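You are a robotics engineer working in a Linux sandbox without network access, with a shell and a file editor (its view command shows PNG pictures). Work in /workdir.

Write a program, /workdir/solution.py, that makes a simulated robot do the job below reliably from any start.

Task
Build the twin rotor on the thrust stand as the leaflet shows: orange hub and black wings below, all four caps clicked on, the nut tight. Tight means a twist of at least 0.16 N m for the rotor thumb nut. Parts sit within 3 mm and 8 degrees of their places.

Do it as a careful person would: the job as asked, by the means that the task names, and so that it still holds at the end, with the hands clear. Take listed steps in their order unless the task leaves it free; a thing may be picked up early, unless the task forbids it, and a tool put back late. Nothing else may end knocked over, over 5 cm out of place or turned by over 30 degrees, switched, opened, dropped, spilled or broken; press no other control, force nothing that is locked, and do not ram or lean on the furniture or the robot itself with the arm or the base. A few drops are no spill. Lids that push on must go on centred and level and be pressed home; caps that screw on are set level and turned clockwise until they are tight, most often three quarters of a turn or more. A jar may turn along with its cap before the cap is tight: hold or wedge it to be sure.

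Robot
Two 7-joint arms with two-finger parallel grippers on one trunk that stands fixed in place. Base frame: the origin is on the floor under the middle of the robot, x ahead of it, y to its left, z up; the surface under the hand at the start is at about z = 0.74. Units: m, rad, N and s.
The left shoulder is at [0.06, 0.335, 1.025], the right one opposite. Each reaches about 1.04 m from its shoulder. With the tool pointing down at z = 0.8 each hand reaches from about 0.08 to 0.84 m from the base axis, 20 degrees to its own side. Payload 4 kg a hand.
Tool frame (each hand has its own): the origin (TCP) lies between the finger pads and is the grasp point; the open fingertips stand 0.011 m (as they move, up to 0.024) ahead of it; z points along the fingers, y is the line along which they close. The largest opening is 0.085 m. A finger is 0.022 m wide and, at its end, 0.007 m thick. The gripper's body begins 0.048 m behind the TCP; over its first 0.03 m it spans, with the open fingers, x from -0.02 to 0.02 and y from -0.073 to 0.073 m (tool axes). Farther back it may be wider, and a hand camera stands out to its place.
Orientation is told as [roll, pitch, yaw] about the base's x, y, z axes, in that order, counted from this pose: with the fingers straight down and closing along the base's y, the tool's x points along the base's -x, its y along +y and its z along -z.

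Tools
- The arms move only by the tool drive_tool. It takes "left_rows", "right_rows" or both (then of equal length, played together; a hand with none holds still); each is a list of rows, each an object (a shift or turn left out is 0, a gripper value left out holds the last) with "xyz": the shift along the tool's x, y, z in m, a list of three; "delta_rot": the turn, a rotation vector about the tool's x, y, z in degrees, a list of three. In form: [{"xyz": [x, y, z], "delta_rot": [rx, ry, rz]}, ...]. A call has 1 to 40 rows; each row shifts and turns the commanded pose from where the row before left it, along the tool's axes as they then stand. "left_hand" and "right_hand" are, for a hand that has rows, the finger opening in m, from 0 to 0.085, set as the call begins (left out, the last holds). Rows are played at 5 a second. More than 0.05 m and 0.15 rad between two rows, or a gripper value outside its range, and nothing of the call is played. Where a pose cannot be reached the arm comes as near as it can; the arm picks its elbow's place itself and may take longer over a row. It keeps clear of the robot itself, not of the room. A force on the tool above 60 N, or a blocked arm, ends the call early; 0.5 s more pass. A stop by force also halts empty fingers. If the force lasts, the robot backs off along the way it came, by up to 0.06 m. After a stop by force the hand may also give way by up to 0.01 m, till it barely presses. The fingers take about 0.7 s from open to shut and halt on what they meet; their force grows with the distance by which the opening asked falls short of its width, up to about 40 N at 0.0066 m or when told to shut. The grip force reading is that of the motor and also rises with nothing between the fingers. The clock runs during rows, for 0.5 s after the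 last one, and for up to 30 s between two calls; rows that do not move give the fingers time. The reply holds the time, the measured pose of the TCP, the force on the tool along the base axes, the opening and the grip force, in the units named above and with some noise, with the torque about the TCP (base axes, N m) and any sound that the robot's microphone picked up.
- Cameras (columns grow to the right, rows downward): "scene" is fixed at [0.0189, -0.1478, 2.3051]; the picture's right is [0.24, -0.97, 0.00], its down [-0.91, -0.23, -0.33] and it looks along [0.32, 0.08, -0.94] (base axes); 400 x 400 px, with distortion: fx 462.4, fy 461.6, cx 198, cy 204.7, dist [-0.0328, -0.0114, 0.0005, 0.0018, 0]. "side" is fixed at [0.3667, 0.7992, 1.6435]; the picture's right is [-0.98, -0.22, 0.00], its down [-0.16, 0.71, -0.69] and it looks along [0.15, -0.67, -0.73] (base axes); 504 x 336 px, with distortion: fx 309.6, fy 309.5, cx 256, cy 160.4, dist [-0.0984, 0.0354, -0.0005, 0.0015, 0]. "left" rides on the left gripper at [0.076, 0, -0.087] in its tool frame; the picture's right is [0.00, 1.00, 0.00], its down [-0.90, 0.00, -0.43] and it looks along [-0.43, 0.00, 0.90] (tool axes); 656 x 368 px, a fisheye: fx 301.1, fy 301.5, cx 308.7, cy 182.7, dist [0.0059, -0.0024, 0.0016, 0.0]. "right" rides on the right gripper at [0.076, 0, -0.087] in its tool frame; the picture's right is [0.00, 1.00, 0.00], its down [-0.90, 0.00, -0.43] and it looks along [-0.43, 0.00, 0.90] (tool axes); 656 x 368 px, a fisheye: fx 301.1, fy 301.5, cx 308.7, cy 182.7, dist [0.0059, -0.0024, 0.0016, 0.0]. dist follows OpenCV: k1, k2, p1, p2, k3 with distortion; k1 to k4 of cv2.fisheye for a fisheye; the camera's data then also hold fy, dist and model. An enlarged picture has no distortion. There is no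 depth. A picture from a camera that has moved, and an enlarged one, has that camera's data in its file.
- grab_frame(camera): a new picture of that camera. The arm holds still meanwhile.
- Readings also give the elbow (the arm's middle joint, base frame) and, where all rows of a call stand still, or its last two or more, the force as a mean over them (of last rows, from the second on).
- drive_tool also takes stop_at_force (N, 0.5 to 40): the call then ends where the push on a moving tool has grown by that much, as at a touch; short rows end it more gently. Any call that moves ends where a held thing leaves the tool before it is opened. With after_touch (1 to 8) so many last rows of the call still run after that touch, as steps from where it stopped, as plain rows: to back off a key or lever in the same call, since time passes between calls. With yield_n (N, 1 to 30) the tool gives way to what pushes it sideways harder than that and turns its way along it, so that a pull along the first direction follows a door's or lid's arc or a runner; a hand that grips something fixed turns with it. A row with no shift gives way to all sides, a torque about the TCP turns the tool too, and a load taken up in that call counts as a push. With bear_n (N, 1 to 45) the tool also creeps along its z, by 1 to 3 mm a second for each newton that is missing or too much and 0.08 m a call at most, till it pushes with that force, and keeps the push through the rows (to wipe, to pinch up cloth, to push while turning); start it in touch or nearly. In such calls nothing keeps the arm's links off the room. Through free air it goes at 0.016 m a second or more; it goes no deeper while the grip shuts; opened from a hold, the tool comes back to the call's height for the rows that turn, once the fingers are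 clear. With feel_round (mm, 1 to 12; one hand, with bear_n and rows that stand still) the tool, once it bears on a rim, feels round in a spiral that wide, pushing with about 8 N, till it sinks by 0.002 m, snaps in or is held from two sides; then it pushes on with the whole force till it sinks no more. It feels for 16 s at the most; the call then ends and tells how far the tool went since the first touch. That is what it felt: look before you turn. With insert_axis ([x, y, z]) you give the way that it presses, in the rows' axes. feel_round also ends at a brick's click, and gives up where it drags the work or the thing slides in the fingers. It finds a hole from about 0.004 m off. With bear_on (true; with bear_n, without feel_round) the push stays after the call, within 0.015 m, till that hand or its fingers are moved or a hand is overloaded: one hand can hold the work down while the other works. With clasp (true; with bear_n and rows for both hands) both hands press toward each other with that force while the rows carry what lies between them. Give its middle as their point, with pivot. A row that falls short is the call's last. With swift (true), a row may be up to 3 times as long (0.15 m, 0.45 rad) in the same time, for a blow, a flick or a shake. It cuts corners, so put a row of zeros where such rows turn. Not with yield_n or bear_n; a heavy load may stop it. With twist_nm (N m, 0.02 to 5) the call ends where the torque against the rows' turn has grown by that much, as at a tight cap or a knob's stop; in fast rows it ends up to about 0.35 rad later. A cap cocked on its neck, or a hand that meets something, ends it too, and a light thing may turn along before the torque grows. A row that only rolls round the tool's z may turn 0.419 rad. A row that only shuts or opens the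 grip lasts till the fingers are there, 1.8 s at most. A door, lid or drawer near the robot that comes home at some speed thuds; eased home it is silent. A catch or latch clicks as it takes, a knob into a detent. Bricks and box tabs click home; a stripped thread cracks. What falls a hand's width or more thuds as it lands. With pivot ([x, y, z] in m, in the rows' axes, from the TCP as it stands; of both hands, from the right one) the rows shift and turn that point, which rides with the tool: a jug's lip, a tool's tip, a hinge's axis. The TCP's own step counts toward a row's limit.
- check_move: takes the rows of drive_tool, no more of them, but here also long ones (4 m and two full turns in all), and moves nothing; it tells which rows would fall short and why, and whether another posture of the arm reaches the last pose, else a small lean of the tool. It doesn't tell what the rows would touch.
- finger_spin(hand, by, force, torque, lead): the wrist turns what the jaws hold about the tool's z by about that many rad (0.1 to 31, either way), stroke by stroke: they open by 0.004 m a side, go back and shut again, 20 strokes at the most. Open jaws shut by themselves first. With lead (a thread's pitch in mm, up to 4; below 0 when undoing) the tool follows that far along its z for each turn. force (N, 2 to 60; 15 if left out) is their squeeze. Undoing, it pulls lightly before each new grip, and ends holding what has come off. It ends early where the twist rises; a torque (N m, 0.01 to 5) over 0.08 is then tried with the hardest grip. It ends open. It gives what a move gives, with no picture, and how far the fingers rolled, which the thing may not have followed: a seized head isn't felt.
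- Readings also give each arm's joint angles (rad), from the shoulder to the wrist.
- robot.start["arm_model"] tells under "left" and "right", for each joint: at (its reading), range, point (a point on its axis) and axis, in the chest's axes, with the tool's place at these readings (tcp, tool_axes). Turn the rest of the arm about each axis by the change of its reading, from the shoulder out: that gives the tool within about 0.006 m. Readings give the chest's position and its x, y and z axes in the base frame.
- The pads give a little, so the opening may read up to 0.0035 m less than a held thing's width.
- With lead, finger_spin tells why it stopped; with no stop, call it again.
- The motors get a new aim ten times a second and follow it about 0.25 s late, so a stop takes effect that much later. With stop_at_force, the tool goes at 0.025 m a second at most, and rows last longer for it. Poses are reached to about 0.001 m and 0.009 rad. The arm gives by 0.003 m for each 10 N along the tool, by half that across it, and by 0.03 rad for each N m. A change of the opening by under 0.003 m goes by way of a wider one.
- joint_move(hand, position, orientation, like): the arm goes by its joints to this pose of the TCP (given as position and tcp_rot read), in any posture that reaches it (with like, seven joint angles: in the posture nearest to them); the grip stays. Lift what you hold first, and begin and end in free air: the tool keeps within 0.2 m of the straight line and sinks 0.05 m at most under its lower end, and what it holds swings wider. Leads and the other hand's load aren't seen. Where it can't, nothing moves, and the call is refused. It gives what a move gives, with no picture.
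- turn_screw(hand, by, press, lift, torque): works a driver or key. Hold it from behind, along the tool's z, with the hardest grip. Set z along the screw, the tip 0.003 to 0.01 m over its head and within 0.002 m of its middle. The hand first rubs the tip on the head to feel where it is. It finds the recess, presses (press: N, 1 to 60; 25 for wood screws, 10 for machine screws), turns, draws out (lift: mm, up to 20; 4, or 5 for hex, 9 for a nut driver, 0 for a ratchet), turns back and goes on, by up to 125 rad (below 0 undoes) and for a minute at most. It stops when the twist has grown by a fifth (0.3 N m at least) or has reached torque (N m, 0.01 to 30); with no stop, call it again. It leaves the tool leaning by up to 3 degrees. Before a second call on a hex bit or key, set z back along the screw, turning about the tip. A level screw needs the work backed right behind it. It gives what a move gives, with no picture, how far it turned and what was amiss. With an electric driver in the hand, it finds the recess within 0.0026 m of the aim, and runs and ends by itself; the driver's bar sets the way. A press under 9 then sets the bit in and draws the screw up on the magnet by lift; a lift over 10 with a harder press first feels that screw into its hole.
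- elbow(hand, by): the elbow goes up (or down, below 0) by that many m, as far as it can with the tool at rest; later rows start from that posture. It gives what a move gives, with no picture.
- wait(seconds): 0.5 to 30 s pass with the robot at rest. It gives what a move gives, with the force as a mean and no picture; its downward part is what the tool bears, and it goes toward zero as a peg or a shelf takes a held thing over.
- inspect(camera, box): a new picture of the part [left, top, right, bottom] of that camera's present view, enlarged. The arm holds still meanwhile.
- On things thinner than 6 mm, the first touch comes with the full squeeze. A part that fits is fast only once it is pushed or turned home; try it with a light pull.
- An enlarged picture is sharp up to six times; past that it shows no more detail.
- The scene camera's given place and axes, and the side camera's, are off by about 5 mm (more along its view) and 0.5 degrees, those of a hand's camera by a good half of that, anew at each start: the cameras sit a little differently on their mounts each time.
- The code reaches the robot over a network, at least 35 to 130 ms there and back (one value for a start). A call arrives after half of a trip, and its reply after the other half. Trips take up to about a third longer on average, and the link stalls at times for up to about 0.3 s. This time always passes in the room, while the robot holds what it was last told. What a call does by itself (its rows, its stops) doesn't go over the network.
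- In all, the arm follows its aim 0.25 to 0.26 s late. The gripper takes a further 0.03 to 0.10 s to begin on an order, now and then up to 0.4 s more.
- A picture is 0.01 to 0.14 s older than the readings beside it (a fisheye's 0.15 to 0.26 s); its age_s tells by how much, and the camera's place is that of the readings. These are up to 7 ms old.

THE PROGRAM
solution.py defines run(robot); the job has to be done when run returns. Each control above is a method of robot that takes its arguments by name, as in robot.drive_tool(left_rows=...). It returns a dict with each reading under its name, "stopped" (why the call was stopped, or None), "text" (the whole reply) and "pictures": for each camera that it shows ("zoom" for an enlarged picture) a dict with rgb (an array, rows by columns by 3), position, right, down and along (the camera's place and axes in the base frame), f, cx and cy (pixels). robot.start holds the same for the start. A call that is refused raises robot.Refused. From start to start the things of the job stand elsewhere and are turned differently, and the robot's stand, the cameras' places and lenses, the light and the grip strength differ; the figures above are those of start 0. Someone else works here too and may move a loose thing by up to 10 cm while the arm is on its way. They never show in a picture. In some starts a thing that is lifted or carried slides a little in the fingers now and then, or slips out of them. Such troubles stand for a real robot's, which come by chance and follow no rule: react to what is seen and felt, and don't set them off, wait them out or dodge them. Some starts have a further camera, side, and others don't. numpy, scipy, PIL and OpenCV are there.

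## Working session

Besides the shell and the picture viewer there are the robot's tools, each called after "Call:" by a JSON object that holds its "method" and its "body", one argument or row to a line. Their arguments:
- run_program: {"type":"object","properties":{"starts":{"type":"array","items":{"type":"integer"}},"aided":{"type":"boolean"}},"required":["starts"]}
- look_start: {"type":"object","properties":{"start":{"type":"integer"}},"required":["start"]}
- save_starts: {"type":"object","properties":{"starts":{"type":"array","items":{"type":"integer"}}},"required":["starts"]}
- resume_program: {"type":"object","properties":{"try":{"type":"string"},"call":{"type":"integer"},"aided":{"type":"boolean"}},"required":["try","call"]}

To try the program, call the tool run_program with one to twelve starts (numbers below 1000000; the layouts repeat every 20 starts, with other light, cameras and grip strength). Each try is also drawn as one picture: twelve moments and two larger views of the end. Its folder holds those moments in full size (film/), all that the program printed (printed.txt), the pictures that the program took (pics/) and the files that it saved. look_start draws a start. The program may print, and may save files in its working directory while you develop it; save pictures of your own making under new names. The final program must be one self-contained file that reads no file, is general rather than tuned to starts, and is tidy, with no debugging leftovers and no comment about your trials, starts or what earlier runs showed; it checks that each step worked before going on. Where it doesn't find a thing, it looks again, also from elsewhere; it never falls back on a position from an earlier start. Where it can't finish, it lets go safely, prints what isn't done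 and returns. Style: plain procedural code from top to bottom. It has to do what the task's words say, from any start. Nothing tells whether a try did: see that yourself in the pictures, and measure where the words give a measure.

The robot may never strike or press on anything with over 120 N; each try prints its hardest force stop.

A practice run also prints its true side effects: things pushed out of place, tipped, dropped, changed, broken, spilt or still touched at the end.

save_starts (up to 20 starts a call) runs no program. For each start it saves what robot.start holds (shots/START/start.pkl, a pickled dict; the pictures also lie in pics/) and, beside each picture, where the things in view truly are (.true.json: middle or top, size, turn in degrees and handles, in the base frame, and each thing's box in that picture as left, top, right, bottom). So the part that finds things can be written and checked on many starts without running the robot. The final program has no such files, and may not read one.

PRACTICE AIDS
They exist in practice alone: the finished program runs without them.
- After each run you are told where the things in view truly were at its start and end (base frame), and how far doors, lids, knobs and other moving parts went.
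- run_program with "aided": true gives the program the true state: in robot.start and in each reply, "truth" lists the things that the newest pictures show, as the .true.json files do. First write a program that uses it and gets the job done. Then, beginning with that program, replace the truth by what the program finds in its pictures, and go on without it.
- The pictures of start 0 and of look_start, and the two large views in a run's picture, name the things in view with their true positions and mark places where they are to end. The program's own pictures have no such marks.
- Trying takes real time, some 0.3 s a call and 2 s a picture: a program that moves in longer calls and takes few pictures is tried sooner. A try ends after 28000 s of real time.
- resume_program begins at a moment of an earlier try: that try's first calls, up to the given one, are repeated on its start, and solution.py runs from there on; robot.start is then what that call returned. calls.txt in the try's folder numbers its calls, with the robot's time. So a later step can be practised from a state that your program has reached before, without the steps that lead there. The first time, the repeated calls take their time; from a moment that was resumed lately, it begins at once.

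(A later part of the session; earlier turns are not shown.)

```bash
cd /workdir && cat src/e_find.py src/f_reach.py src/g_calibrate.py
```

```text
# ---------------------------------------------------------------- finding things by their colours

def dots(xs, ys, z):
    return np.array([[x, y, z] for x in xs for y in ys]) * MM


def hoop(radius, z):
    return ring(radius, z)[0][::int(2 + radius / 4)]


def hub_looks(colour):
    return [(colour, dots([41], [0], 6)), (colour, hoop(8.3, 34)),
            (colour, dots([-43, -38, -18, 18, 38, 43], [-6, 0, 6], 8)),
            ("not " + colour, dots([-52, 52], [-5, 5], 3)),
            ("not " + colour, dots([-40, -30, 30, 40], [-20, 20], 6))]


def wing_looks(colour, tip):
    return [(tip, dots([140], [0], 5)), (tip, dots([134, 140, 146], [-4, 4], 7)),
            (colour, dots([55, 75, 95, 115, 124], [-8, 0, 8], 8)),
            (colour, dots([8, 16, 24, 32], [-3, 3], 11)),
            ("not " + tip, dots([135, 145, 156], [-17, 17], 5))]


def on_leaflet(ups, ys):
    return np.array([[148 * up, y, 264 * up] for up in ups for y in ys]) * MM


# What each thing looks like from above: patches of points with their colour.
LOOKS = {
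    "leaflet": [("white", on_leaflet([0.03], [0])),
                ("white", on_leaflet([0.04, 0.1], range(-200, 201, 25))),
                ("white", on_leaflet([0.05, 0.1, 0.2, 0.3, 0.4], [-200, 200])),
                ("not white", dots([-12], range(-200, 201, 50), 0)),
                ("not white", on_leaflet([0.02, 0.06, 0.1], [-226])),
                ("not white", on_leaflet([0.02, 0.06, 0.1], [226]))],
    "rest": [("wood", dots([0], [40], 5)), ("wood", dots([-62, 62], [-45, -20, 0, 20, 45], 5)),
             ("wood", dots([-40, -15, 15, 40], [-47, 47], 5)),
             ("not wood", dots([-78, 78], [-45, -20, 20, 45], 3)),
             ("not wood", dots([-55, -20, 20, 55], [-63, 63], 3))],
    "stand": [("black", dots([38], [0], 12)), ("black", dots([-50, 50], [-45, -20, 20, 45], 12)),
              ("black", dots([-25, 0, 25], [-69, 69], 12)), ("metal", dots([-7, 7], [-25, 25], 34)),
              ("not black", dots([-64, 64], [-60, -20, 20, 60], 3)),
              ("not black", dots([-40, 0, 40], [-84, 84], 3))],
    "panel": [("shade", dots([0], [0], 16)), ("metal", hoop(8.7, 16)),
              ("brown", dots([-32, -16, 0, 16, 32], [-32, 32], 3)),
              ("brown", dots([-32, 32], [-16, 0, 16], 3)), ("brown", hoop(20, 3))],
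    "orange hub": hub_looks("orange"),
    "blue hub": hub_looks("blue"),
    "motor": [("shade", dots([0], [0], 20)), ("coil", hoop(14, 20)), ("not coil", hoop(29, 8)),
              ("shade", hoop(21, 17)), ("not coil", dots([-3, 3], [-3, 3], 20))],
    "black wing": wing_looks("black", "orange"),
    "white wing": wing_looks("white", "blue"),
    "nut": [("yellow", dots([10], [0], 16)), ("yellow", hoop(12, 16)), ("not yellow", hoop(24, 8))],
    "cap": [("red", dots([0], [0], 14)), ("red", hoop(4.5, 14)), ("not red", hoop(15, 7))],
    "spacer": [("shade", dots([0], [0], 20)), ("shade", hoop(2.5, 20)), ("metal", hoop(8.3, 20)),
               ("not coil", hoop(15, 18)), ("not black", hoop(24, 8)), ("not white", hoop(17, 10))],
}
FURNITURE = ("stand", "leaflet", "rest", "wall")
# The turn after which a thing looks the same again; 0 for round things.
PERIOD = {"leaflet": 2 * np.pi, "rest": np.pi, "stand": np.pi, "panel": np.pi / 2,
          "orange hub": np.pi, "blue hub": np.pi, "black wing": 2 * np.pi, "white wing": 2 * np.pi,
          "motor": 0, "nut": 0, "cap": 0, "spacer": 0}


def table_grey(pictures):
    colours = np.vstack([picture["image"][:340:4, ::4].reshape(-1, 3) for picture in pictures])
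    plain = (colours.max(1) < 1.35 * colours.min(1)) & (colours.min(1) > 60)
    return np.percentile(colours[plain], 60, axis=0).astype(np.float32)


def colour_maps(picture):
    """For each colour, how well each pixel has it (0 to 1), in the light of the table's grey."""
    if "colours" not in picture:
        balanced = picture["image"] / arms[picture["hand"]]["grey"]
        hue, sat, value = cv2.split(cv2.cvtColor(balanced, cv2.COLOR_RGB2HSV))

        def ramp(values, zero, one):
            return np.clip((values - zero) / (one - zero), 0, 1)

        def tint(middle, width):
            return ramp(np.abs(wrap(hue - middle, 360)), width + 3, width)

        vivid, pale = ramp(sat, 0.25, 0.4), ramp(sat, 0.3, 0.15)
        picture["colours"] = {
            "red": tint(0, 7) * vivid * ramp(value, 0.4, 0.7), "yellow": tint(42, 5) * vivid,
            "orange": tint(18, 5) * vivid, "blue": tint(222, 12) * vivid,
            "wood": tint(34, 8) * ramp(sat, 0.2, 0.3),
            "brown": tint(13, 11) * ramp(sat, 0.08, 0.2),
            "coil": cv2.dilate(tint(23, 12) * ramp(sat, 0.15, 0.3), np.ones((3, 3))),
            "black": ramp(value, 0.85, 0.6) * pale, "white": ramp(value, 1.1, 1.35) * pale,
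            "shade": ramp(value, 1.0, 0.65), "metal": ramp(value, 0.45, 0.75) * pale}
    return picture["colours"]


def colour_at(picture, colour, points):
    spots = pixels(picture, points)
    columns, rows = np.moveaxis(np.clip(spots + 0.5, 0, len(picture["image"]) - 1).astype(int), -1, 0)
    values = colour_maps(picture)[colour.removeprefix("not ")][rows, columns]
    return (1 - values if colour.startswith("not ") else values) * in_picture(picture, spots)


def colour_score(kind, picture, places):
    score = 1.0
    for colour, points in LOOKS[kind][1:]:
        score = score * colour_at(picture, colour, carried(places, points)).mean(-1)
    return score


def in_sight(picture, points, screens):
    seen = in_picture(picture, pixels(picture, points))
    for solids, where in list(screens) + picture["screens"]:
        back = inverse(where)
        eye = carried(back, picture["frame"][None, :3, 3])[0]
        seen[seen] = ~hidden(solids, carried(back, points[seen]), eye, 0)
    return seen


def colour_guesses(kind, picture, area, screens):
    """Scores and frames where the colours of a picture suggest the thing, within an area."""
    step = (5 if kind in FURNITURE else 2) * MM
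    colour, (anchor,) = LOOKS[kind][0]
    xs, ys = np.meshgrid(np.arange(*area[0], step), np.arange(*area[1], step))
    seeds = np.c_[xs.ravel(), ys.ravel(), np.full(xs.size, TABLE + anchor[2])]
    seeds = seeds[colour_at(picture, colour, seeds) > 0.5]
    seeds = seeds[in_sight(picture, seeds, screens)]
    if kind == "panel":
        seeds = seeds[colour_at(picture, "brown", seeds[:, None] + hoop(25, -13)).mean(1) > 0.5]
    if not len(seeds):
        return []
    best, yaws = np.zeros(len(seeds)), np.zeros(len(seeds))
    places = np.tile(np.eye(4), (len(seeds), 1, 1))
    turns = (-25 * DEG, 26 * DEG) if kind == "leaflet" else (0, PERIOD[kind] or DEG)
    for yaw in np.arange(*turns, 5 * DEG):
        places[:] = frame(yaw=yaw)
        places[:, :3, 3] = seeds - places[0, :3, :3] @ anchor
        score = colour_score(kind, picture, places)
        yaws[score > best] = yaw
        best = np.maximum(best, score)
    guesses = []
    while best.max() > 0.12 and len(guesses) < 8:
        index = best.argmax()
        guesses.append((best[index], frame(*seeds[index], yaw=yaws[index]) @ frame(*-anchor)))
        best[np.linalg.norm(seeds - seeds[index], axis=1) < 0.015] = 0
    return guesses


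def looseness(kind):
    """How far (mm, degrees) a thing on the table may be from a first guess at it."""
    if "wing" in kind:
        return [5, 5, 5, 8, 5, 5]
    return [5, 5, 0.3, 0, 0, 5 if PERIOD[kind] else 0]


def unrolled(place, across=None):
    """A wing's frame turned about its root till its y axis lies along across, or else level."""
    across = np.cross([0, 0, 1], place[:3, 0]) if across is None else across
    across = unit(across * np.sign(across @ place[:3, 1]))
    up = unit(np.cross(place[:3, 0], across))
    root = frame(0.015, 0, ROOT_HEIGHT / 2)
    result = place @ root
    result[:3, :3] = np.transpose([np.cross(across, up), across, up])
    return result @ inverse(root)


def middle(kind, place):
    return place @ frame(0.07 if "wing" in kind else 0.0)


def overlap(kind, place, things):
    """Whether the middle of a thing would lie in or on one of some others."""
    point = carried(middle(kind, place), np.array([[0, 0, 0.006]]))
    for thing in things:
        local = carried(inverse(thing["place"]), point)
        if distance_to(SHAPES[thing["kind"]]["bulk"], local)[0] < 0.005:
            return True
    return False


def find(kind, pictures, area, count, screens=()):
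    """Up to count things of a kind that the pictures show on the table, the surest first.

    A place counts for less where a close look has failed to show that kind before.
    """
    guesses = [guess for picture in (pictures if count else [])
               for guess in colour_guesses(kind, picture, area, screens)]
    found, tried = [], []
    for _, guess in sorted(guesses, key=lambda guess: -guess[0])[:12 + 6 * count]:
        sure = [thing for thing in found if thing["score"] > 0.55]
        if len(sure) == count:
            break
        if overlap(kind, guess, sure) or any(gap(guess, other) < 0.006 for other in tried):
            continue
        probes = carried(guess, np.vstack([points for _, points in LOOKS[kind]]))
        views = [picture for picture in pictures if in_sight(picture, probes, screens).mean() > 0.8]
        place = guess
        if kind in FURNITURE:
            places = guess @ grid((24, 4), (24, 4), 0, 0, 0, (6, 3))
            place = best_places(SHAPES[kind], places, views, 4 * MM, screens)[0]
        place, share = fit(SHAPES[kind], place, views, looseness(kind), screens,
                           spans=(5, 4, 3, 2, 1.5, 1))
        tried += [guess, place]
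        if share:
            colours = np.mean([colour_score(kind, picture, place) ** 0.5 for picture in views])
            doubts = sum(other == kind and gap(place, where) < 0.008
                         for other, where in world["doubts"])
            found.append({"kind": kind, "place": unrolled(place) if "wing" in kind else place,
                          "score": share * colours * 0.7 ** doubts})
    things = []
    for thing in sorted(found, key=lambda thing: -thing["score"]):
        if thing["score"] > 0.15 and not overlap(kind, thing["place"], things):
            things.append(thing)
    return things[:count]


# ---------------------------------------------------------------- reach and room

WRIST, STRETCH = 0.3096, 0.70
PARK = {hand: np.array([0.42, 0.55 * SIDE[hand], 1.08, 0, 0, 2.6 * SIDE[hand]]) for hand in HANDS}


def forward(hand, joints):
    """For a stack of joint angles: the tool's frames, their Jacobians and the elbow's heights."""
    model = arms[hand]["model"]
    place = np.tile(world["chest"], (len(joints), 1, 1))
    turn = np.tile(np.eye(4), (len(joints), 1, 1))
    axes, points = [], []
    for axis, point, angle in zip(unit(np.array(model["axis"])), np.array(model["point"]),
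                                  (joints - model["at"]).T):
        axes.append(place[:, :3, :3] @ axis)
        points.append(place[:, :3, :3] @ point + place[:, :3, 3])
        cross = np.cross(np.eye(3), axis)
        turn[:, :3, :3] = (np.eye(3) + np.multiply.outer(np.sin(angle), cross)
                           + np.multiply.outer(1 - np.cos(angle), cross @ cross))
        turn[:, :3, 3] = point - turn[:, :3, :3] @ point
        place = place @ turn
    tool = np.eye(4)
    tool[:3] = np.transpose([*model["tool_axes"], model["tcp"]])
    tools, axes, points = place @ tool, np.stack(axes, 1), np.stack(points, 1)
    jacobians = np.concatenate([np.cross(axes, tools[:, None, :3, 3] - points), axes], -1)
    return tools, np.swapaxes(jacobians, 1, 2), points[:, 3, 2]


def follow(hand, joints, goals):
    """The least joint motion that brings the tool to nearby goals, and what then remains."""
    for _ in range(2):
        tools, jacobians, elbows = forward(hand, joints)
        turns = np.cross(tools[:, :3, :3], goals[:, :3, :3], axis=1).sum(2) / 2
        misses = np.c_[goals[:, :3, 3] - tools[:, :3, 3], turns]
        flipped = np.swapaxes(jacobians, 1, 2)
        step = flipped @ np.linalg.solve(jacobians @ flipped + 2e-5 * np.eye(6), misses[..., None])
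        joints = joints + np.clip(step[..., 0], -0.5, 0.5)
    return joints, np.linalg.norm(misses[:, :3], axis=1), elbows


def along_paths(paths, count):
    """Each of a stack of paths (lists of poses) with every piece cut into count steps."""
    shares = (np.arange(count)[:, None] + 1) / count
    poses = paths[:, :-1, None] + shares * np.diff(paths, axis=1)[:, :, None]
    return poses.reshape(len(paths), -1, 6)


def strain(hand, paths):
    """How hard each path is on the arm, coming from its parking place; infinite if out of reach."""
    poses = along_paths(np.concatenate([np.tile(PARK[hand], (len(paths), 1, 1)), paths], 1), 6)
    lowest, highest = np.transpose(arms[hand]["model"]["range"])
    lowest[3] += 0.12
    joints = np.tile(arms[hand]["home"], (len(paths), 1))
    worst = np.zeros(len(paths))
    for goals in np.swapaxes(tool_frame(poses), 0, 1):
        joints, misses, elbows = follow(hand, joints, goals)
        margin = np.minimum(joints - lowest, highest - joints)
        cost = 3 * np.exp(-np.maximum(margin, 0) / 0.15).sum(1) + 10 * np.maximum(1.15 - elbows, 0)
        cost += 0.25 * np.exp(-joints[:, 3])
        worst = np.maximum(worst, np.where((margin.min(1) < 0) | (misses > 0.02), np.inf, cost))
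    return worst


def wrist_offset(hand, poses):
    """From the shoulder to the wrist."""
    shoulder = world["chest"] @ np.r_[arms[hand]["model"]["point"][1], 1]
    return (tool_frame(poses) @ [0, 0, -WRIST, 1] - shoulder)[..., :3]


def wound(hand, tools):
    """The poses of tool frames, with the yaw in the range through which that wrist can turn."""
    offset = wrist_offset(hand, tool_pose(tools))
    return tool_pose(tools, np.arctan2(offset[..., 1], offset[..., 0]) + SIDE[hand] * np.pi)


def ready(hand, poses):
    """The upright poses in front of the robot in which a hand turns to face its next poses."""
    result = np.zeros_like(poses) + [0.48, 0.25 * SIDE[hand], 1.07, 0, 0, 0]
    result[..., 5] = SIDE[hand] * np.clip(SIDE[hand] * poses[..., 5], 0.25, 5.65)
    return result


def backed(poses, distance):
    """Poses drawn back along the fingers."""
    result = np.array(poses, float)
    result[..., :3] -= distance * tool_frame(poses)[..., :3, 2]
    return result


def aloft(hand, poses):
    """Poses raised to the height for travel, and drawn in as far as the arm's length requires."""
    result = np.array(poses, float)
    result[..., 2] = np.maximum(result[..., 2], TABLE + SHAFT_TIP + 0.07)
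    offset = wrist_offset(hand, result)
    span = np.linalg.norm(offset[..., :2], axis=-1, keepdims=True)
    most = np.sqrt(STRETCH ** 2 - offset[..., 2:] ** 2)
    result[..., :2] += unit(offset[..., :2]) * (np.clip(span, 0.25, most) - span)
    return result


def skin(solids, spacing):
    """Points all over the surfaces of solids."""
    def steps(start, end):
        return np.linspace(start, end, int((end - start) / spacing) + 2)

    points = []
    for kind, size in solids:
        if kind == "block":
            cloud = np.stack(np.meshgrid(*map(steps, *size)), -1).reshape(-1, 3)
            points.append(cloud[((cloud == size[0]) | (cloud == size[1])).any(1)])
        else:
            angles, heights = np.meshgrid(steps(0, 2 * np.pi * size[2]) / size[2], steps(*size[3:]))
            points.append(np.c_[size[0] + size[2] * np.cos(angles).ravel(),
                                size[1] + size[2] * np.sin(angles).ravel(), heights.ravel()])
    return np.vstack(points)


def distance_to(solids, points):
    """The distance from each point to the nearest solid; below zero inside one."""
    points, distances = np.ascontiguousarray(points.T), []
    for kind, size in solids:
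        if kind == "block":
            over = np.maximum(size[0, :, None] - points, points - size[1, :, None])
        else:
            over = np.stack([np.hypot(points[0] - size[0], points[1] - size[1]) - size[2],
                             np.maximum(size[3] - points[2], points[2] - size[4])])
        distances.append(np.sqrt((np.maximum(over, 0) ** 2).sum(0)) + np.minimum(over.max(0), 0))
    return np.min(distances, axis=0)


def crowding(places, points, things, margin=0.0):
    """How close points that ride along paths of frames come to things; infinite at a touch."""
    cloud = (places[..., :3, :].reshape(-1, 4).astype(np.float32)
             @ np.vstack([points.T, np.ones(len(points))]).astype(np.float32))
    cloud = cloud.reshape(-1, 3, len(points))
    lowest, highest = cloud.min(2), cloud.max(2)
    room = np.full((len(things) + 1, len(cloud)), 0.03)
    room[-1] = lowest[:, 2] - TABLE + 0.004
    for thing, nearest in zip(things, room):
        model = SHAPES[thing["kind"]]
        corners = carried(thing["place"], model["corners"]).astype(np.float32)
        low, high = corners.min(0) - 0.014, corners.max(0) + 0.014
        near = np.flatnonzero(((lowest < high) & (highest > low)).all(1))
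        close = cloud[near]
        rows, columns = np.nonzero(((close > low[:, None]) & (close < high[:, None])).all(1))
        if len(rows):
            local = carried(inverse(thing["place"]), close[rows, :, columns])
            np.minimum.at(nearest, near[rows], distance_to(model["bulk"], local))
    free = room.reshape(len(room), len(places), -1).min(2) - margin
    return np.where(free > 0.0004, np.exp(-np.abs(free) / 0.003), np.inf).sum(0)


def hand_crowding(tools, opening, things, slack=0.0):
    """The crowding of a hand, whose fingertips may come closer to things than the rest of it."""
    fingers = finger_solids(opening)
    tips, links = fingers[0:2] + fingers[4:6], fingers[2:4] + fingers[6:8]
    return (crowding(tools, skin(tips, 0.006), things, -slack)
            + crowding(tools, skin(links + HAND_SOLIDS, 0.013), things, 0.004 - slack))


def in_reach(robot, hand, path):
    """Whether the robot itself says that a hand can follow a path from where it is."""
    start = arms[hand]["aim"]
    rows, _ = rows_along(start, between([start, *path], 0.2, 0.5)[1:])
    return "fall short" not in robot.check_move(**{hand + "_rows": rows})["text"]


def keep_way(hand, path):
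    """Keeps a path as the way back, in short steps from its viewpoint on."""
    arms[hand]["way"] = np.vstack([between(path[:3]), between(path[2:], 0.012)[1:]])


def set_out(robot, hand, path, count, first=0, **options):
    """Follows the first poses of a path, and comes to rest."""
    keep_way(hand, path)
    travel(robot, hand, path[first:count], rest=3, **options)


def withdraw(robot, hand):
    """Takes a hand back the way it came."""
    way = arms[hand]["way"]
    passed = way[:apart(way, arms[hand]["tool"]).argmin()] if len(way) else way
    if len(passed):
        travel(robot, hand, passed[::-1])
    arms[hand]["way"] = []


def park(robot, hand):
    """Takes a hand out of the way, and its arm back into its usual posture."""
    arm = arms[hand]
    withdraw(robot, hand)
    drive(robot, hand, [PARK[hand]])
    if np.abs(arm["joints"] - arm["home"]).max() > 0.45 or apart(PARK[hand], arm["tool"]) > 0.01:
        note(robot.joint_move(hand=hand, position=PARK[hand][:3].tolist(),
                              orientation=PARK[hand][3:].tolist(), like=arm["home"].tolist()))
        arm["aim"] = tool_pose(arm["tool"], PARK[hand][5])


def wake(robot):
    """Takes in what the start tells about the robot."""
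    note(robot.start)
    world.update(chest=frame(*robot.start["chest position"]), things=[], doubts=[])
    world["chest"][:3, :3] = np.transpose(robot.start["chest axes"])
    for hand, arm in arms.items():
        arm.update(model=robot.start["arm_model"][hand], lens=robot.start["pictures"][hand],
                   aim=tool_pose(arm["tool"]), calibration=np.zeros(9), way=[], load=None)
        home = np.array([[-0.55, 0.27, 0.0, 1.44, 0.0, 1.44, 1.09]])
        arm["home"] = follow(hand, home, tool_frame([PARK[hand]]))[0][0]


# ---------------------------------------------------------------- calibrating on the stand's screws

def socket_pixel(picture, point):
    """Where the dark socket of the screw near a point appears; None if it doesn't show."""
    step = 0.1 * MM
    xs, ys = np.mgrid[-110:111, -110:111] * step
    points = point + np.stack([xs, ys, 0 * xs], -1)
    spots = pixels(picture, points)
    grey = np.log(sample(picture["image"].mean(2).astype(np.float32), spots) + 10)
    radius = np.hypot(xs, ys)[70:-70, 70:-70]
    head, socket = (radius > 2.7 * MM) & (radius < 3.5 * MM), radius < 2 * MM
    match = cv2.filter2D(grey, -1, (head / head.sum() - socket / socket.sum()).astype(np.float32))
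    best = np.unravel_index(match.argmax(), match.shape)
    if match[best] > 0.3 and in_picture(picture, spots[best], 15):
        return spots[best]
    return None


def solve_calibration(pictures, stand):
    """The camera's calibration, the stand's frame as that hand knows it, and the typical miss."""
    sightings = []
    for index, picture in enumerate(pictures):
        screws = carried(stand, SCREWS)
        seen = in_sight(picture, screws, [(SHAPES["stand"]["solids"][1:], stand)])
        for screw, point in zip(SCREWS[seen], screws[seen]):
            spot = socket_pixel(picture, point)
            if spot is not None:
                sightings.append((index, screw, spot))

    def moved_stand(values):
        return stand @ frame(*values[9:12], yaw=values[12])

    def misses(values):
        views = [placed_picture(picture, values[:9]) for picture in pictures]
        place = moved_stand(values)
        off = [(pixels(views[index], carried(place, screw[None]))[0] - spot)
               * pixel_size(views[index], place) / (0.15 * MM) for index, screw, spot in sightings]
        turns = [Rotation.from_matrix(view["tool"][:3, :3] @ view["reading"][:3, :3].T).as_rotvec()
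                 / 0.0015 for view in views]
        return np.concatenate(off + turns + [values / 0.006])

    solved = least_squares(misses, np.zeros(13), x_scale=1e-3, loss="soft_l1")
    miss = np.median(np.abs(solved.fun[:2 * len(sightings)])) * 0.15 * MM
    return solved.x[:9], moved_stand(solved.x), miss if len(sightings) >= 14 else np.inf


def view_poses(hand, point, distance, tilt, yaws):
    """Poses from which the camera sees a point a little short of the fingertips."""
    tools = tool_frame([[0, 0, 0, 0, -tilt, yaw] for yaw in yaws])
    tools[:, :3, 3] = point - (tools @ MOUNT @ [0, -0.3 * distance, distance, 1])[:, :3]
    return wound(hand, tools)


def calibration_views(hand, stand):
    """Five poses above the shaft's tip that differ as much as they can, ordered by their yaw."""
    point, yaws = stand[:3, 3] + [0, 0, SCREWS[0, 2]], np.arange(0, 360, 15) * DEG
    poses = np.vstack([view_poses(hand, point, distance, tilt * DEG, yaws)
                       for distance, tilt in ((0.31, 0), (0.32, 20), (0.35, 35), (0.42, 35))])
    poses = poses[poses[:, 2] > TABLE + SHAFT_TIP + 0.025]
    cost = (strain(hand, np.stack([ready(hand, poses), poses], 1))
            + hand_crowding(tool_frame(poses)[:, None], 0.085, world["things"]))
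    poses = poses[cost < max(2.0, np.sort(cost)[8])]
    turns = tool_frame(poses)[:, :3, :3].reshape(-1, 9)
    chosen = [np.abs(poses[:, 5]).argmax()]
    while len(chosen) < 5:
        chosen.append(np.linalg.norm(turns[:, None] - turns[chosen], axis=2).min(1).argmax())
    return sorted(poses[chosen], key=lambda pose: -abs(pose[5]))


def calibrate(robot, hand, stand):
    """Calibrates a hand's camera, with more pictures if the first ones don't agree."""
    pictures = []
    for rise in (0.0, 0.02, 0.01):
        for pose in calibration_views(hand, stand):
            drive(robot, hand, [shifted(pose, dz=rise)], rest=3)
            pictures.append(snap(robot, hand, stand[:3, 3], 0.095))
        calibration, place, miss = solve_calibration(pictures, stand)
        if miss < 0.25 * MM:
            arms[hand].update(calibration=calibration, stand=place)
            return True
    return False
```

```bash
cd /workdir && cat src/h_plan.py src/i_stock.py; cat dev.py k.py rep.py
```

```text
# ---------------------------------------------------------------- choosing hand and grip

WIDTH = {"motor": 44 * MM, "spacer": 22 * MM, "cap": 16 * MM, "nut": 32 * MM, "panel": 24 * MM,
         "orange hub": 22 * MM, "blue hub": 22 * MM, "black wing": 16 * MM, "white wing": 16 * MM}
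# How far above a part's foot the fingertips end.
GRIP_HEIGHT = {"motor": 3 * MM, "spacer": 3 * MM, "cap": 2.5 * MM, "nut": 2.5 * MM,
               "panel": 5 * MM, "orange hub": 15 * MM, "blue hub": 15 * MM}
# Grips on a wing's root: cost, the hand's lean toward the tip and to the side (degrees), and the
# place of the pads' lowest corner (mm). Those from the seventh on don't fit between a hub's walls.
WING_GRIPS = [(0, 15, 0, 24, 4.4), (0.1, 25, 0, 22, 3.7), (0.4, 38, 0, 21, 2.6), (0.6, 0, 0, 14, 6.5),
              (0.9, -25, 0, 18.5, 3), (1.5, -15, 0, -6, 6.5), (0, 0, 0, 30, 3), (0.8, 0, 0, 4, 3),
              (0.8, 0, 8, 30, 4.6), (0.8, 0, -8, 30, 4.6), (1.6, 0, 15, 30, 6.5), (1.6, 0, -15, 30, 6.5)]


def grip_frame(kind, yaw, tilt, corner, height, camera):
    """The tool's frame in a part's frame, with the pads' lowest corner at (corner, height).

    The hand leans toward the x axis, turned by yaw; its camera is on the "low" or "high" side.
    """
    tip = frame(yaw=yaw) @ frame(corner, 0, height, 0, tilt) @ frame(-11 * MM)
    turn = frame(yaw=np.pi * (camera == "low")) @ FINGERS_DOWN
    return tip @ turn @ frame(z=-tip_reach(WIDTH[kind]))


def grips(kind, upright):
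    """The ways to hold a part: their costs, and the tool's frames in the part's before and after
    the fingers shut. These differ where the pads roll a wing to lie flat against them."""
    options = []
    for camera in ("low", "high"):
        if "wing" in kind:
            for cost, outward, roll, corner, height in WING_GRIPS:
                yaw, tips = np.pi * (outward < 0), frame(z=height * MM)
                hold = grip_frame(kind, yaw, abs(outward) * DEG, np.cos(yaw) * corner * MM,
                                  height * MM, camera)
                options.append((cost, tips @ frame(roll=roll * DEG) @ inverse(tips) @ hold, hold))
        else:
            for tilt in np.array(([0] if upright else [0, 15, 25, 38, 50])[camera == "high":]) * DEG:
                corner = max(4, 11 - 12 * np.sin(tilt)) * MM
                for yaw in np.array([0, 25, -25, 40, -40] if "hub" in kind else [0]) * DEG:
                    hold = grip_frame(kind, yaw, tilt, corner, GRIP_HEIGHT[kind], camera)
                    options.append((1.5 * tilt ** 2 + 0.5 * abs(yaw), hold, hold))
    return tuple(np.array(column) for column in zip(*options))


def likenesses(kind):
    """The turns about a part's bore that leave it looking the same."""
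    return frame(yaw=np.arange(0, 2 * np.pi - 0.01, PERIOD[kind] or 15 * DEG))


def paths_through(hand, viewpoints, above, poses):
    """A path has five poses: ready, aloft, a viewpoint, plumb above its end, and the end."""
    return np.stack([ready(hand, poses), aloft(hand, viewpoints), viewpoints, above, poses], 1)


def pick_paths(hand, tools):
    """Paths to parts, with a viewpoint that is drawn back along the fingers."""
    poses = wound(hand, tools)
    above = shifted(poses, dz=0.016)
    return paths_through(hand, backed(above, 0.05), above, poses)


def place_paths(hand, tools, goal):
    """Paths to seats; over a pin the viewpoint is to one side, so that the hub shows."""
    poses = wound(hand, tools)
    above = shifted(poses, dz=goal["rim"] + 0.008)
    across = tools[:, :2, 1]
    outward = (across * (poses[:, :2] - world["stand"][:2, 3])).sum(1, keepdims=True) > -0.005
    aside = np.where(outward, 1, -1) * across * 0.025 * ("hub" in goal["base"])
    return paths_through(hand, shifted(above, *aside.T), above, shifted(poses, dz=0.002))


def path_costs(hand, paths, kind, held, opening, things, part=None, slack=0.0):
    """What it takes to follow each path with open fingers, and all but its end with a part held."""
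    tools = tool_frame(along_paths(paths, 4))
    others = [thing for thing in things if thing is not part]
    load = skin(SHAPES[kind]["bulk"], 0.008)
    cost = np.where(np.linalg.norm(wrist_offset(hand, paths[:, -1]), axis=1) < 0.78, 0.0, np.inf)
    for test in (lambda able: 2 * hand_crowding(tools[able, -1:], opening, things, slack),
                 lambda able: strain(hand, paths[able]),
                 lambda able: hand_crowding(tools[able], opening, things, slack),
                 lambda able: crowding(tools[able, :-4] @ held[able, None], load, others, -slack)):
        able = np.isfinite(cost)
        if able.any():
            cost[able] += test(able)
    return cost


def blindness(paths, part, things):
    """The share of a part that the camera would not see from the viewpoint of each path."""
    points = SHAPES[part["kind"]]["points"]
    points = carried(part["place"], points[::len(points) // 20])
    eyes = np.repeat((tool_frame(paths[:, 2]) @ MOUNT)[:, :3, 3], len(points), 0)
    points = np.tile(points, (len(paths), 1))
    unseen = np.zeros(len(points), bool)
    for thing in things:
        if thing.get("mounted"):
            back = inverse(thing["place"])
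            unseen |= hidden(SHAPES[thing["kind"]]["bulk"], carried(back, points),
                             carried(back, eyes), 0)
    return unseen.reshape(len(paths), -1).mean(1)


def plans(parts, goal, things):
    """Ways to bring one of some parts of a kind to a goal, the easiest first.

    Parts near the stand are preferred, since the growing rotor makes them harder to reach.
    """
    kind, found = goal["kind"], []
    efforts, grasps, holds = grips(kind, goal["upright"])
    turns = likenesses(kind)
    opened, shut = ((turns @ tools[:, None]).reshape(-1, 4, 4) for tools in (grasps, holds))
    held = np.repeat(inverse(holds), len(turns), 0)
    for hand in HANDS:
        within = [part for part in parts if SIDE[hand] * part["place"][1, 3] > -0.28]
        if not within or SIDE[hand] * goal["seat"][1, 3] < -0.28:
            continue
        brings = place_paths(hand, goal["seat"] @ shut, goal)
        placing = path_costs(hand, brings, kind, held, WIDTH[kind] + 0.008, things)
        useful = np.repeat(np.isfinite(placing).reshape(len(holds), -1).any(1), len(turns))
        for part in within if useful.any() else []:
            fetches = pick_paths(hand, part["place"] @ opened)
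            picking = np.full(len(opened), np.inf)
            for opening, extra in ((WIDTH[kind] + 0.012, 0.0), (WIDTH[kind] + 0.006, 1.0)):
                if np.isinf(picking).all():
                    picking[useful] = extra + path_costs(hand, fetches[useful], kind, held[useful],
                                                         opening, things, part)
                    spread = opening
            picking += 5 * blindness(fetches, part, things)
            picking += 4 * min(gap(part["place"], world["stand"]), 0.3)
            for grip, effort in enumerate(efforts):
                own = np.arange(len(turns)) + grip * len(turns)
                swing = np.abs(fetches[own, None, -1, 5] - brings[own, -1, 5])
                total = effort + picking[own, None] + placing[own] + 0.1 * swing
                first, second = np.unravel_index(total.argmin(), total.shape)
                if np.isfinite(total.min()):
                    found.append({"cost": total.min(), "hand": hand, "grip": grip, "part": part,
                                  "goal": goal, "opening": spread, "hold": holds[grip],
                                  "grasp": turns[first] @ grasps[grip],
                                  "picked": turns[first], "fetch": fetches[own[first]],
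                                  "placed": turns[second], "bring": brings[own[second]]})
    return sorted(found, key=lambda plan: plan["cost"])


# ---------------------------------------------------------------- the leaflet's steps

def rotor(hub, wing):
    return [(kind, hub, frame(yaw=end) @ frame(PIN_RADIUS, 0, height))
            for kind, height in ((wing, HUB_FLOOR), ("cap", HUB_FLOOR + ROOT_HEIGHT))
            for end in (0, np.pi)]


# Each step: the part, what it goes on, and its seat in the frame of that.
STEPS = [("motor", "stand", frame(z=FLANGE)),
         ("orange hub", "stand", frame(z=60 * MM, yaw=np.pi / 2)),
         *rotor("orange hub", "black wing"),
         ("spacer", "stand", frame(z=94 * MM)),
         ("motor", "stand", frame(z=114 * MM)),
         ("blue hub", "stand", frame(z=134 * MM)),
         *rotor("blue hub", "white wing"),
         ("panel", "stand", frame(z=168 * MM)),
         ("nut", "stand", frame(z=SHOULDER))]


def named(kind, things):
    return next(thing for thing in things if thing["kind"] == kind)


def loose(kind, things):
    return [thing for thing in things if thing["kind"] == kind and not thing.get("mounted")]


def without(part, things):
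    return [thing for thing in things if thing is not part]


def step_goal(index, things):
    """Where the part of a step goes; rim is the height of the shaft's or pin's tip over that."""
    kind, base, local = STEPS[index]
    return {"kind": kind, "base": base, "local": local, "upright": kind == "nut",
            "seat": named(base, things)["place"] @ local,
            "rim": (SHAFT_TIP if base == "stand" else PIN_TOP) - local[2, 3]}


def table_goal(kind, seat):
    return {"kind": kind, "base": "table", "upright": False, "seat": seat, "rim": 0.03}


def finished_rotor():
    things = [{"kind": "stand", "place": world["stand"]}]
    for index, (kind, _, _) in enumerate(STEPS):
        things.append({"kind": kind, "place": step_goal(index, things)["seat"]})
    return things


def free_seats(part):
    """Places on the table that are clear of all things and of the finished rotor, the best first."""
    kind = part["kind"]
    taken = np.vstack([carried(thing["place"], skin(SHAPES[thing["kind"]]["bulk"], 0.02))[:, :2]
                       for thing in without(part, world["things"]) + finished_rotor()])
    yaws = np.arange(0, PERIOD[kind] or 0.1, 45 * DEG)
    xs, ys, yaws = (values.ravel() for values in np.meshgrid(
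        np.arange(0.25, 0.8, 0.02), np.arange(-0.55, 0.55, 0.02), yaws))
    seats = frame(xs, ys, TABLE, yaw=yaws)
    outlines = carried(seats, skin(SHAPES[kind]["bulk"], 0.04))[..., :2]
    clearance = KDTree(taken).query(outlines, distance_upper_bound=0.09)[0].min(1).clip(0, 0.09)
    worth = clearance - 0.15 * np.hypot(xs - 0.45, np.abs(ys) - 0.2)
    worth[(clearance < 0.03) | (world["table"].find_simplex(outlines) < 0).any(1)] = -np.inf
    chosen = []
    while np.isfinite(worth.max()) and len(chosen) < 24:
        best = worth.argmax()
        chosen.append(seats[best])
        worth[(gap(seats, seats[best]) < 0.12) & (yaws == yaws[best])] = -np.inf
    return chosen


def plans_aside(part, goal=None, later=()):
    """Ways to put a part elsewhere on the table, from where it has a way to its goal later on."""
    for seat in free_seats(part):
        options = plans([part], table_goal(part["kind"], seat), world["things"])
        moved = dict(part, place=seat)
        if options and (goal is None or easy(plans([moved], goal, without(part, later) + [moved]))):
            return options
    return []


def easy(options):
    return bool(options) and options[0]["cost"] < 7


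def awkward_parts(first):
    """Rehearses the steps from one on; lists each hard part with its goal and the things by then."""
    things, found = world["things"], []
    for index in range(first, len(STEPS)):
        goal = step_goal(index, things)
        parts = loose(goal["kind"], things)
        options = plans(parts, goal, things)
        part = options[0]["part"] if options else next(iter(parts), None)
        if part and not easy(options):
            found.append((part, goal, things))
        things = without(part, things) + [{"kind": goal["kind"], "place": goal["seat"],
                                           "mounted": True}]
    return found


def next_plans(index):
    """Ways to do a step, or to set aside a part that is hard to reach or that a wing would shut in."""
    things = world["things"]
    goal = step_goal(index, things)
    parts = loose(goal["kind"], things)
    first_wing = "wing" in goal["kind"] and "hub" in STEPS[index - 1][0]
    for part, its_goal, later in awkward_parts(index) if first_wing else []:
        if aside := plans_aside(part, its_goal, later):
            return aside
    options = plans(parts, goal, things)
    for part in [] if easy(options) else parts:
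        if aside := plans_aside(part, goal, things):
            return aside
    neighbours = [thing for thing in things if thing["kind"] in WIDTH and not thing.get("mounted")
                  and any(0 < gap(thing["place"], part["place"]) < 0.16 for part in parts)]
    for neighbour in [] if options else neighbours:
        if plans(parts, goal, without(neighbour, things)) and (aside := plans_aside(neighbour)):
            return aside
    return options


# ---------------------------------------------------------------- taking stock

# Two rounds of viewpoints for the left hand, mirrored for the right: x, y, pitch and yaw (degrees).
VIEWPOINTS = [[(0.38, 0.40, 0, 90), (0.62, 0.40, 0, 90), (0.62, 0.10, 0, 90), (0.38, 0.10, 0, 90),
               (0.40, 0.25, -40, 25)],
              [(0.58, 0.50, 0, 180), (0.62, 0.12, 0, 180), (0.63, 0.28, 0, 270),
               (0.38, 0.28, 0, 270), (0.45, 0.02, 0, 270)]]


def survey(robot, viewpoints):
    """Wide pictures of the table, by one hand after the other."""
    pictures = []
    for hand, arm in arms.items():
        for x, y, pitch, yaw in viewpoints:
            pose = np.array([x, y * SIDE[hand], 1.07, 0, pitch * DEG, yaw * DEG * SIDE[hand]])
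            drive(robot, hand, [pose], rest=2, opening=0.085)
            pictures.append(snap(robot, hand, (arm["tool"] @ MOUNT @ [0, 0, 1, 1])[:3], 1))
        if "grey" not in arm:
            arm["grey"] = table_grey(pictures[-len(viewpoints):-1])
        park(robot, hand)
    return pictures


def screens_of(things, extent="solids"):
    return [(SHAPES[thing["kind"]][extent], thing["place"]) for thing in things]


def screens_near(thing):
    return screens_of(other for other in without(thing, world["things"])
                      if other["kind"] != "wall" and gap(other["place"], thing["place"]) < 0.3)


def find_stand(robot, pictures):
    """Finds the stand and calibrates both hand cameras on it; tells whether that worked."""
    world["things"] = find("stand", pictures, [(0.3, 0.85), (-0.3, 0.3)], 1)
    for hand in HANDS:
        calibrated = bool(world["things"]) and calibrate(robot, hand, world["things"][0]["place"])
        park(robot, hand)
        if not calibrated:
            return False
        log(hand, arms[hand]["calibration"] * 1000, fmt(arms[hand]["stand"]))  # dev
    x, y = np.mean([arm["stand"][:2, 3] for arm in arms.values()], 0)
    stand = world["stand"] = frame(x, y, TABLE, yaw=wrap(heading(arms["left"]["stand"]), np.pi))
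    world["things"] = [{"kind": "stand", "place": stand, "mounted": True},
                       {"kind": "wall", "place": stand}]
    return True


def find_things(pictures):
    """Finds what lies round the stand; tells whether all parts still to go on are among it."""
    pictures = [placed_picture(shot, arms[shot["hand"]]["calibration"]) for shot in pictures]
    x, y = world["stand"][:2, 3]
    area = [(x - 0.3, x + 0.39), (y - 0.65, y + 0.6)]
    mounted = [thing for thing in world["things"] if thing.get("mounted")]
    screens = screens_of(mounted, "bulk")
    leaflet = (loose("leaflet", world["things"])
               or find("leaflet", pictures, [(x + 0.05, x + 0.39), area[1]], 1, screens))
    screens += screens_of(leaflet)
    things = mounted + loose("wall", world["things"]) + leaflet
    things += find("rest", pictures, area, 2, screens)
    wanted = [kind for kind, _, _ in STEPS[len(mounted) - 1:]]
    for kind in dict.fromkeys(wanted):
        things += find(kind, pictures, area, wanted.count(kind), screens)
    world["things"] = things
    log("; ".join("%s %.2f %s" % (t["kind"], t["score"], (t["place"][:2, 3] * 1000).round()) for t in things if "score" in t and not t.get("mounted")))  # dev
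    corners = [carried(thing["place"], SHAPES[thing["kind"]]["corners"])[:, :2]
               for thing in things if thing["kind"] != "wall" and thing.get("score", 1) > 0.4]
    world.setdefault("table", Delaunay(np.vstack(corners)))
    sure = [thing["kind"] for thing in things
            if not thing.get("mounted") and thing.get("score", 0) > 0.4]
    return bool(leaflet) and all(sure.count(kind) == wanted.count(kind) for kind in wanted)


def take_stock(robot):
    """Finds all things anew, from further viewpoints if the first ones leave some out."""
    pictures = []
    for viewpoints in VIEWPOINTS:
        pictures += survey(robot, viewpoints)
        if ("stand" in world or find_stand(robot, pictures)) and find_things(pictures):
            return
    if "stand" not in world:
        raise Setback("the stand isn't to be seen")
import glob, pickle, sys, time, json
for _f in sorted(glob.glob('/workdir/src/*.py'))+['/workdir/devutil.py']: exec(compile(open(_f).read(),_f,'exec'))
np.set_printoptions(precision=3,suppress=True,linewidth=170)
from tr import truth
def load(f, cal=None):
    q=pickle.load(open(f,'rb')); q['image']=cv2.imdecode(q['png'],1)[:,:,::-1].copy(); q['tones']=np.sqrt(q['image'].astype(np.float32)/255)
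    return q if cal is None else placed_picture(q,cal)
def pics(run, *ns):
    fs=[f'/workdir/runs/{run}/s{n:03d}.pkl' for n in ns] if ns else sorted(glob.glob(f'/workdir/runs/{run}/s[0-9]*.pkl'))
    return [load(f) for f in fs]
NAMES={'ring motor':'motor','orange rotor hub':'orange hub','blue rotor hub':'blue hub','black rotor wing':'black wing','white rotor wing':'white wing','spacer sleeve':'spacer','solar panel':'panel','pin cap':'cap','rotor thumb nut':'nut'}
def true_frame(t):
    k=NAMES[t['name']]; T=frame(*t['centre'],0,0,t['yaw']*DEG)
    if 'wing' in k: return T@frame(pitch=(t['tilt']*DEG if t['tilt'] in(3,) else 0))@frame(-.0705,0,-.005)
    return T@frame(z=-t['size'][2]/2)
def true_parts(s): return [(NAMES[t['name']],true_frame(t)) for t in truth(s%20) if t['name'] in NAMES]
STARTS=[0,1,4,6,7,8,9,11,13,14,17,19]
exec(open('dev.py').read())
class R: start=pickle.load(open('shots/0/start.pkl','rb'))
wake(R)
def desc(pl):
    G=pl['hold']; t=lean(G@FINGERS_DOWN)/DEG*(1 if G[2,0]<=1e-6 else -1)
    return '%s%+.0f(%.1f)'%(pl['hand'][0],t,pl['cost'])
def use_world(things):
    world['things']=things; world['stand']=things[0]['place']; things[0]['mounted']=True
    world['table']=Delaunay(np.vstack([carried(t['place'],SHAPES[t['kind']]['corners'])[:,:2] for t in things if t['kind']!='wall']))
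import sys,re
# rep.py run first last : compact view of replies
run,a,b=sys.argv[1],int(sys.argv[2]),int(sys.argv[3]); hand=sys.argv[4]
txt=open(f'/workdir/runs/{run}/replies.txt').read()
for m in re.finditer(r'^(\d+) (\w+) (\{.*?\})\n(.*?)(?=^\d+ \w+ \{|\Z)',txt,re.S|re.M):
    n=int(m[1])
    if a<=n<=b:
        L=m[4].splitlines()
        keep=[l.split(': ',1)[1].replace(', ',' ') for l in L if l.startswith('t:') or (l.startswith(hand+'_') and not re.search('elbow|torque|grip_force|mean',l))]
        other=[l for l in L if not re.match('t:|left_|right_|chest|(left|right) joints allow',l)]
        print(n,m[2],re.sub(r"['{}]",'',m[3])[:90],'|',' '.join(keep),'|',' / '.join(other)[:int(sys.argv[5]) if len(sys.argv)>5 else 200])
```

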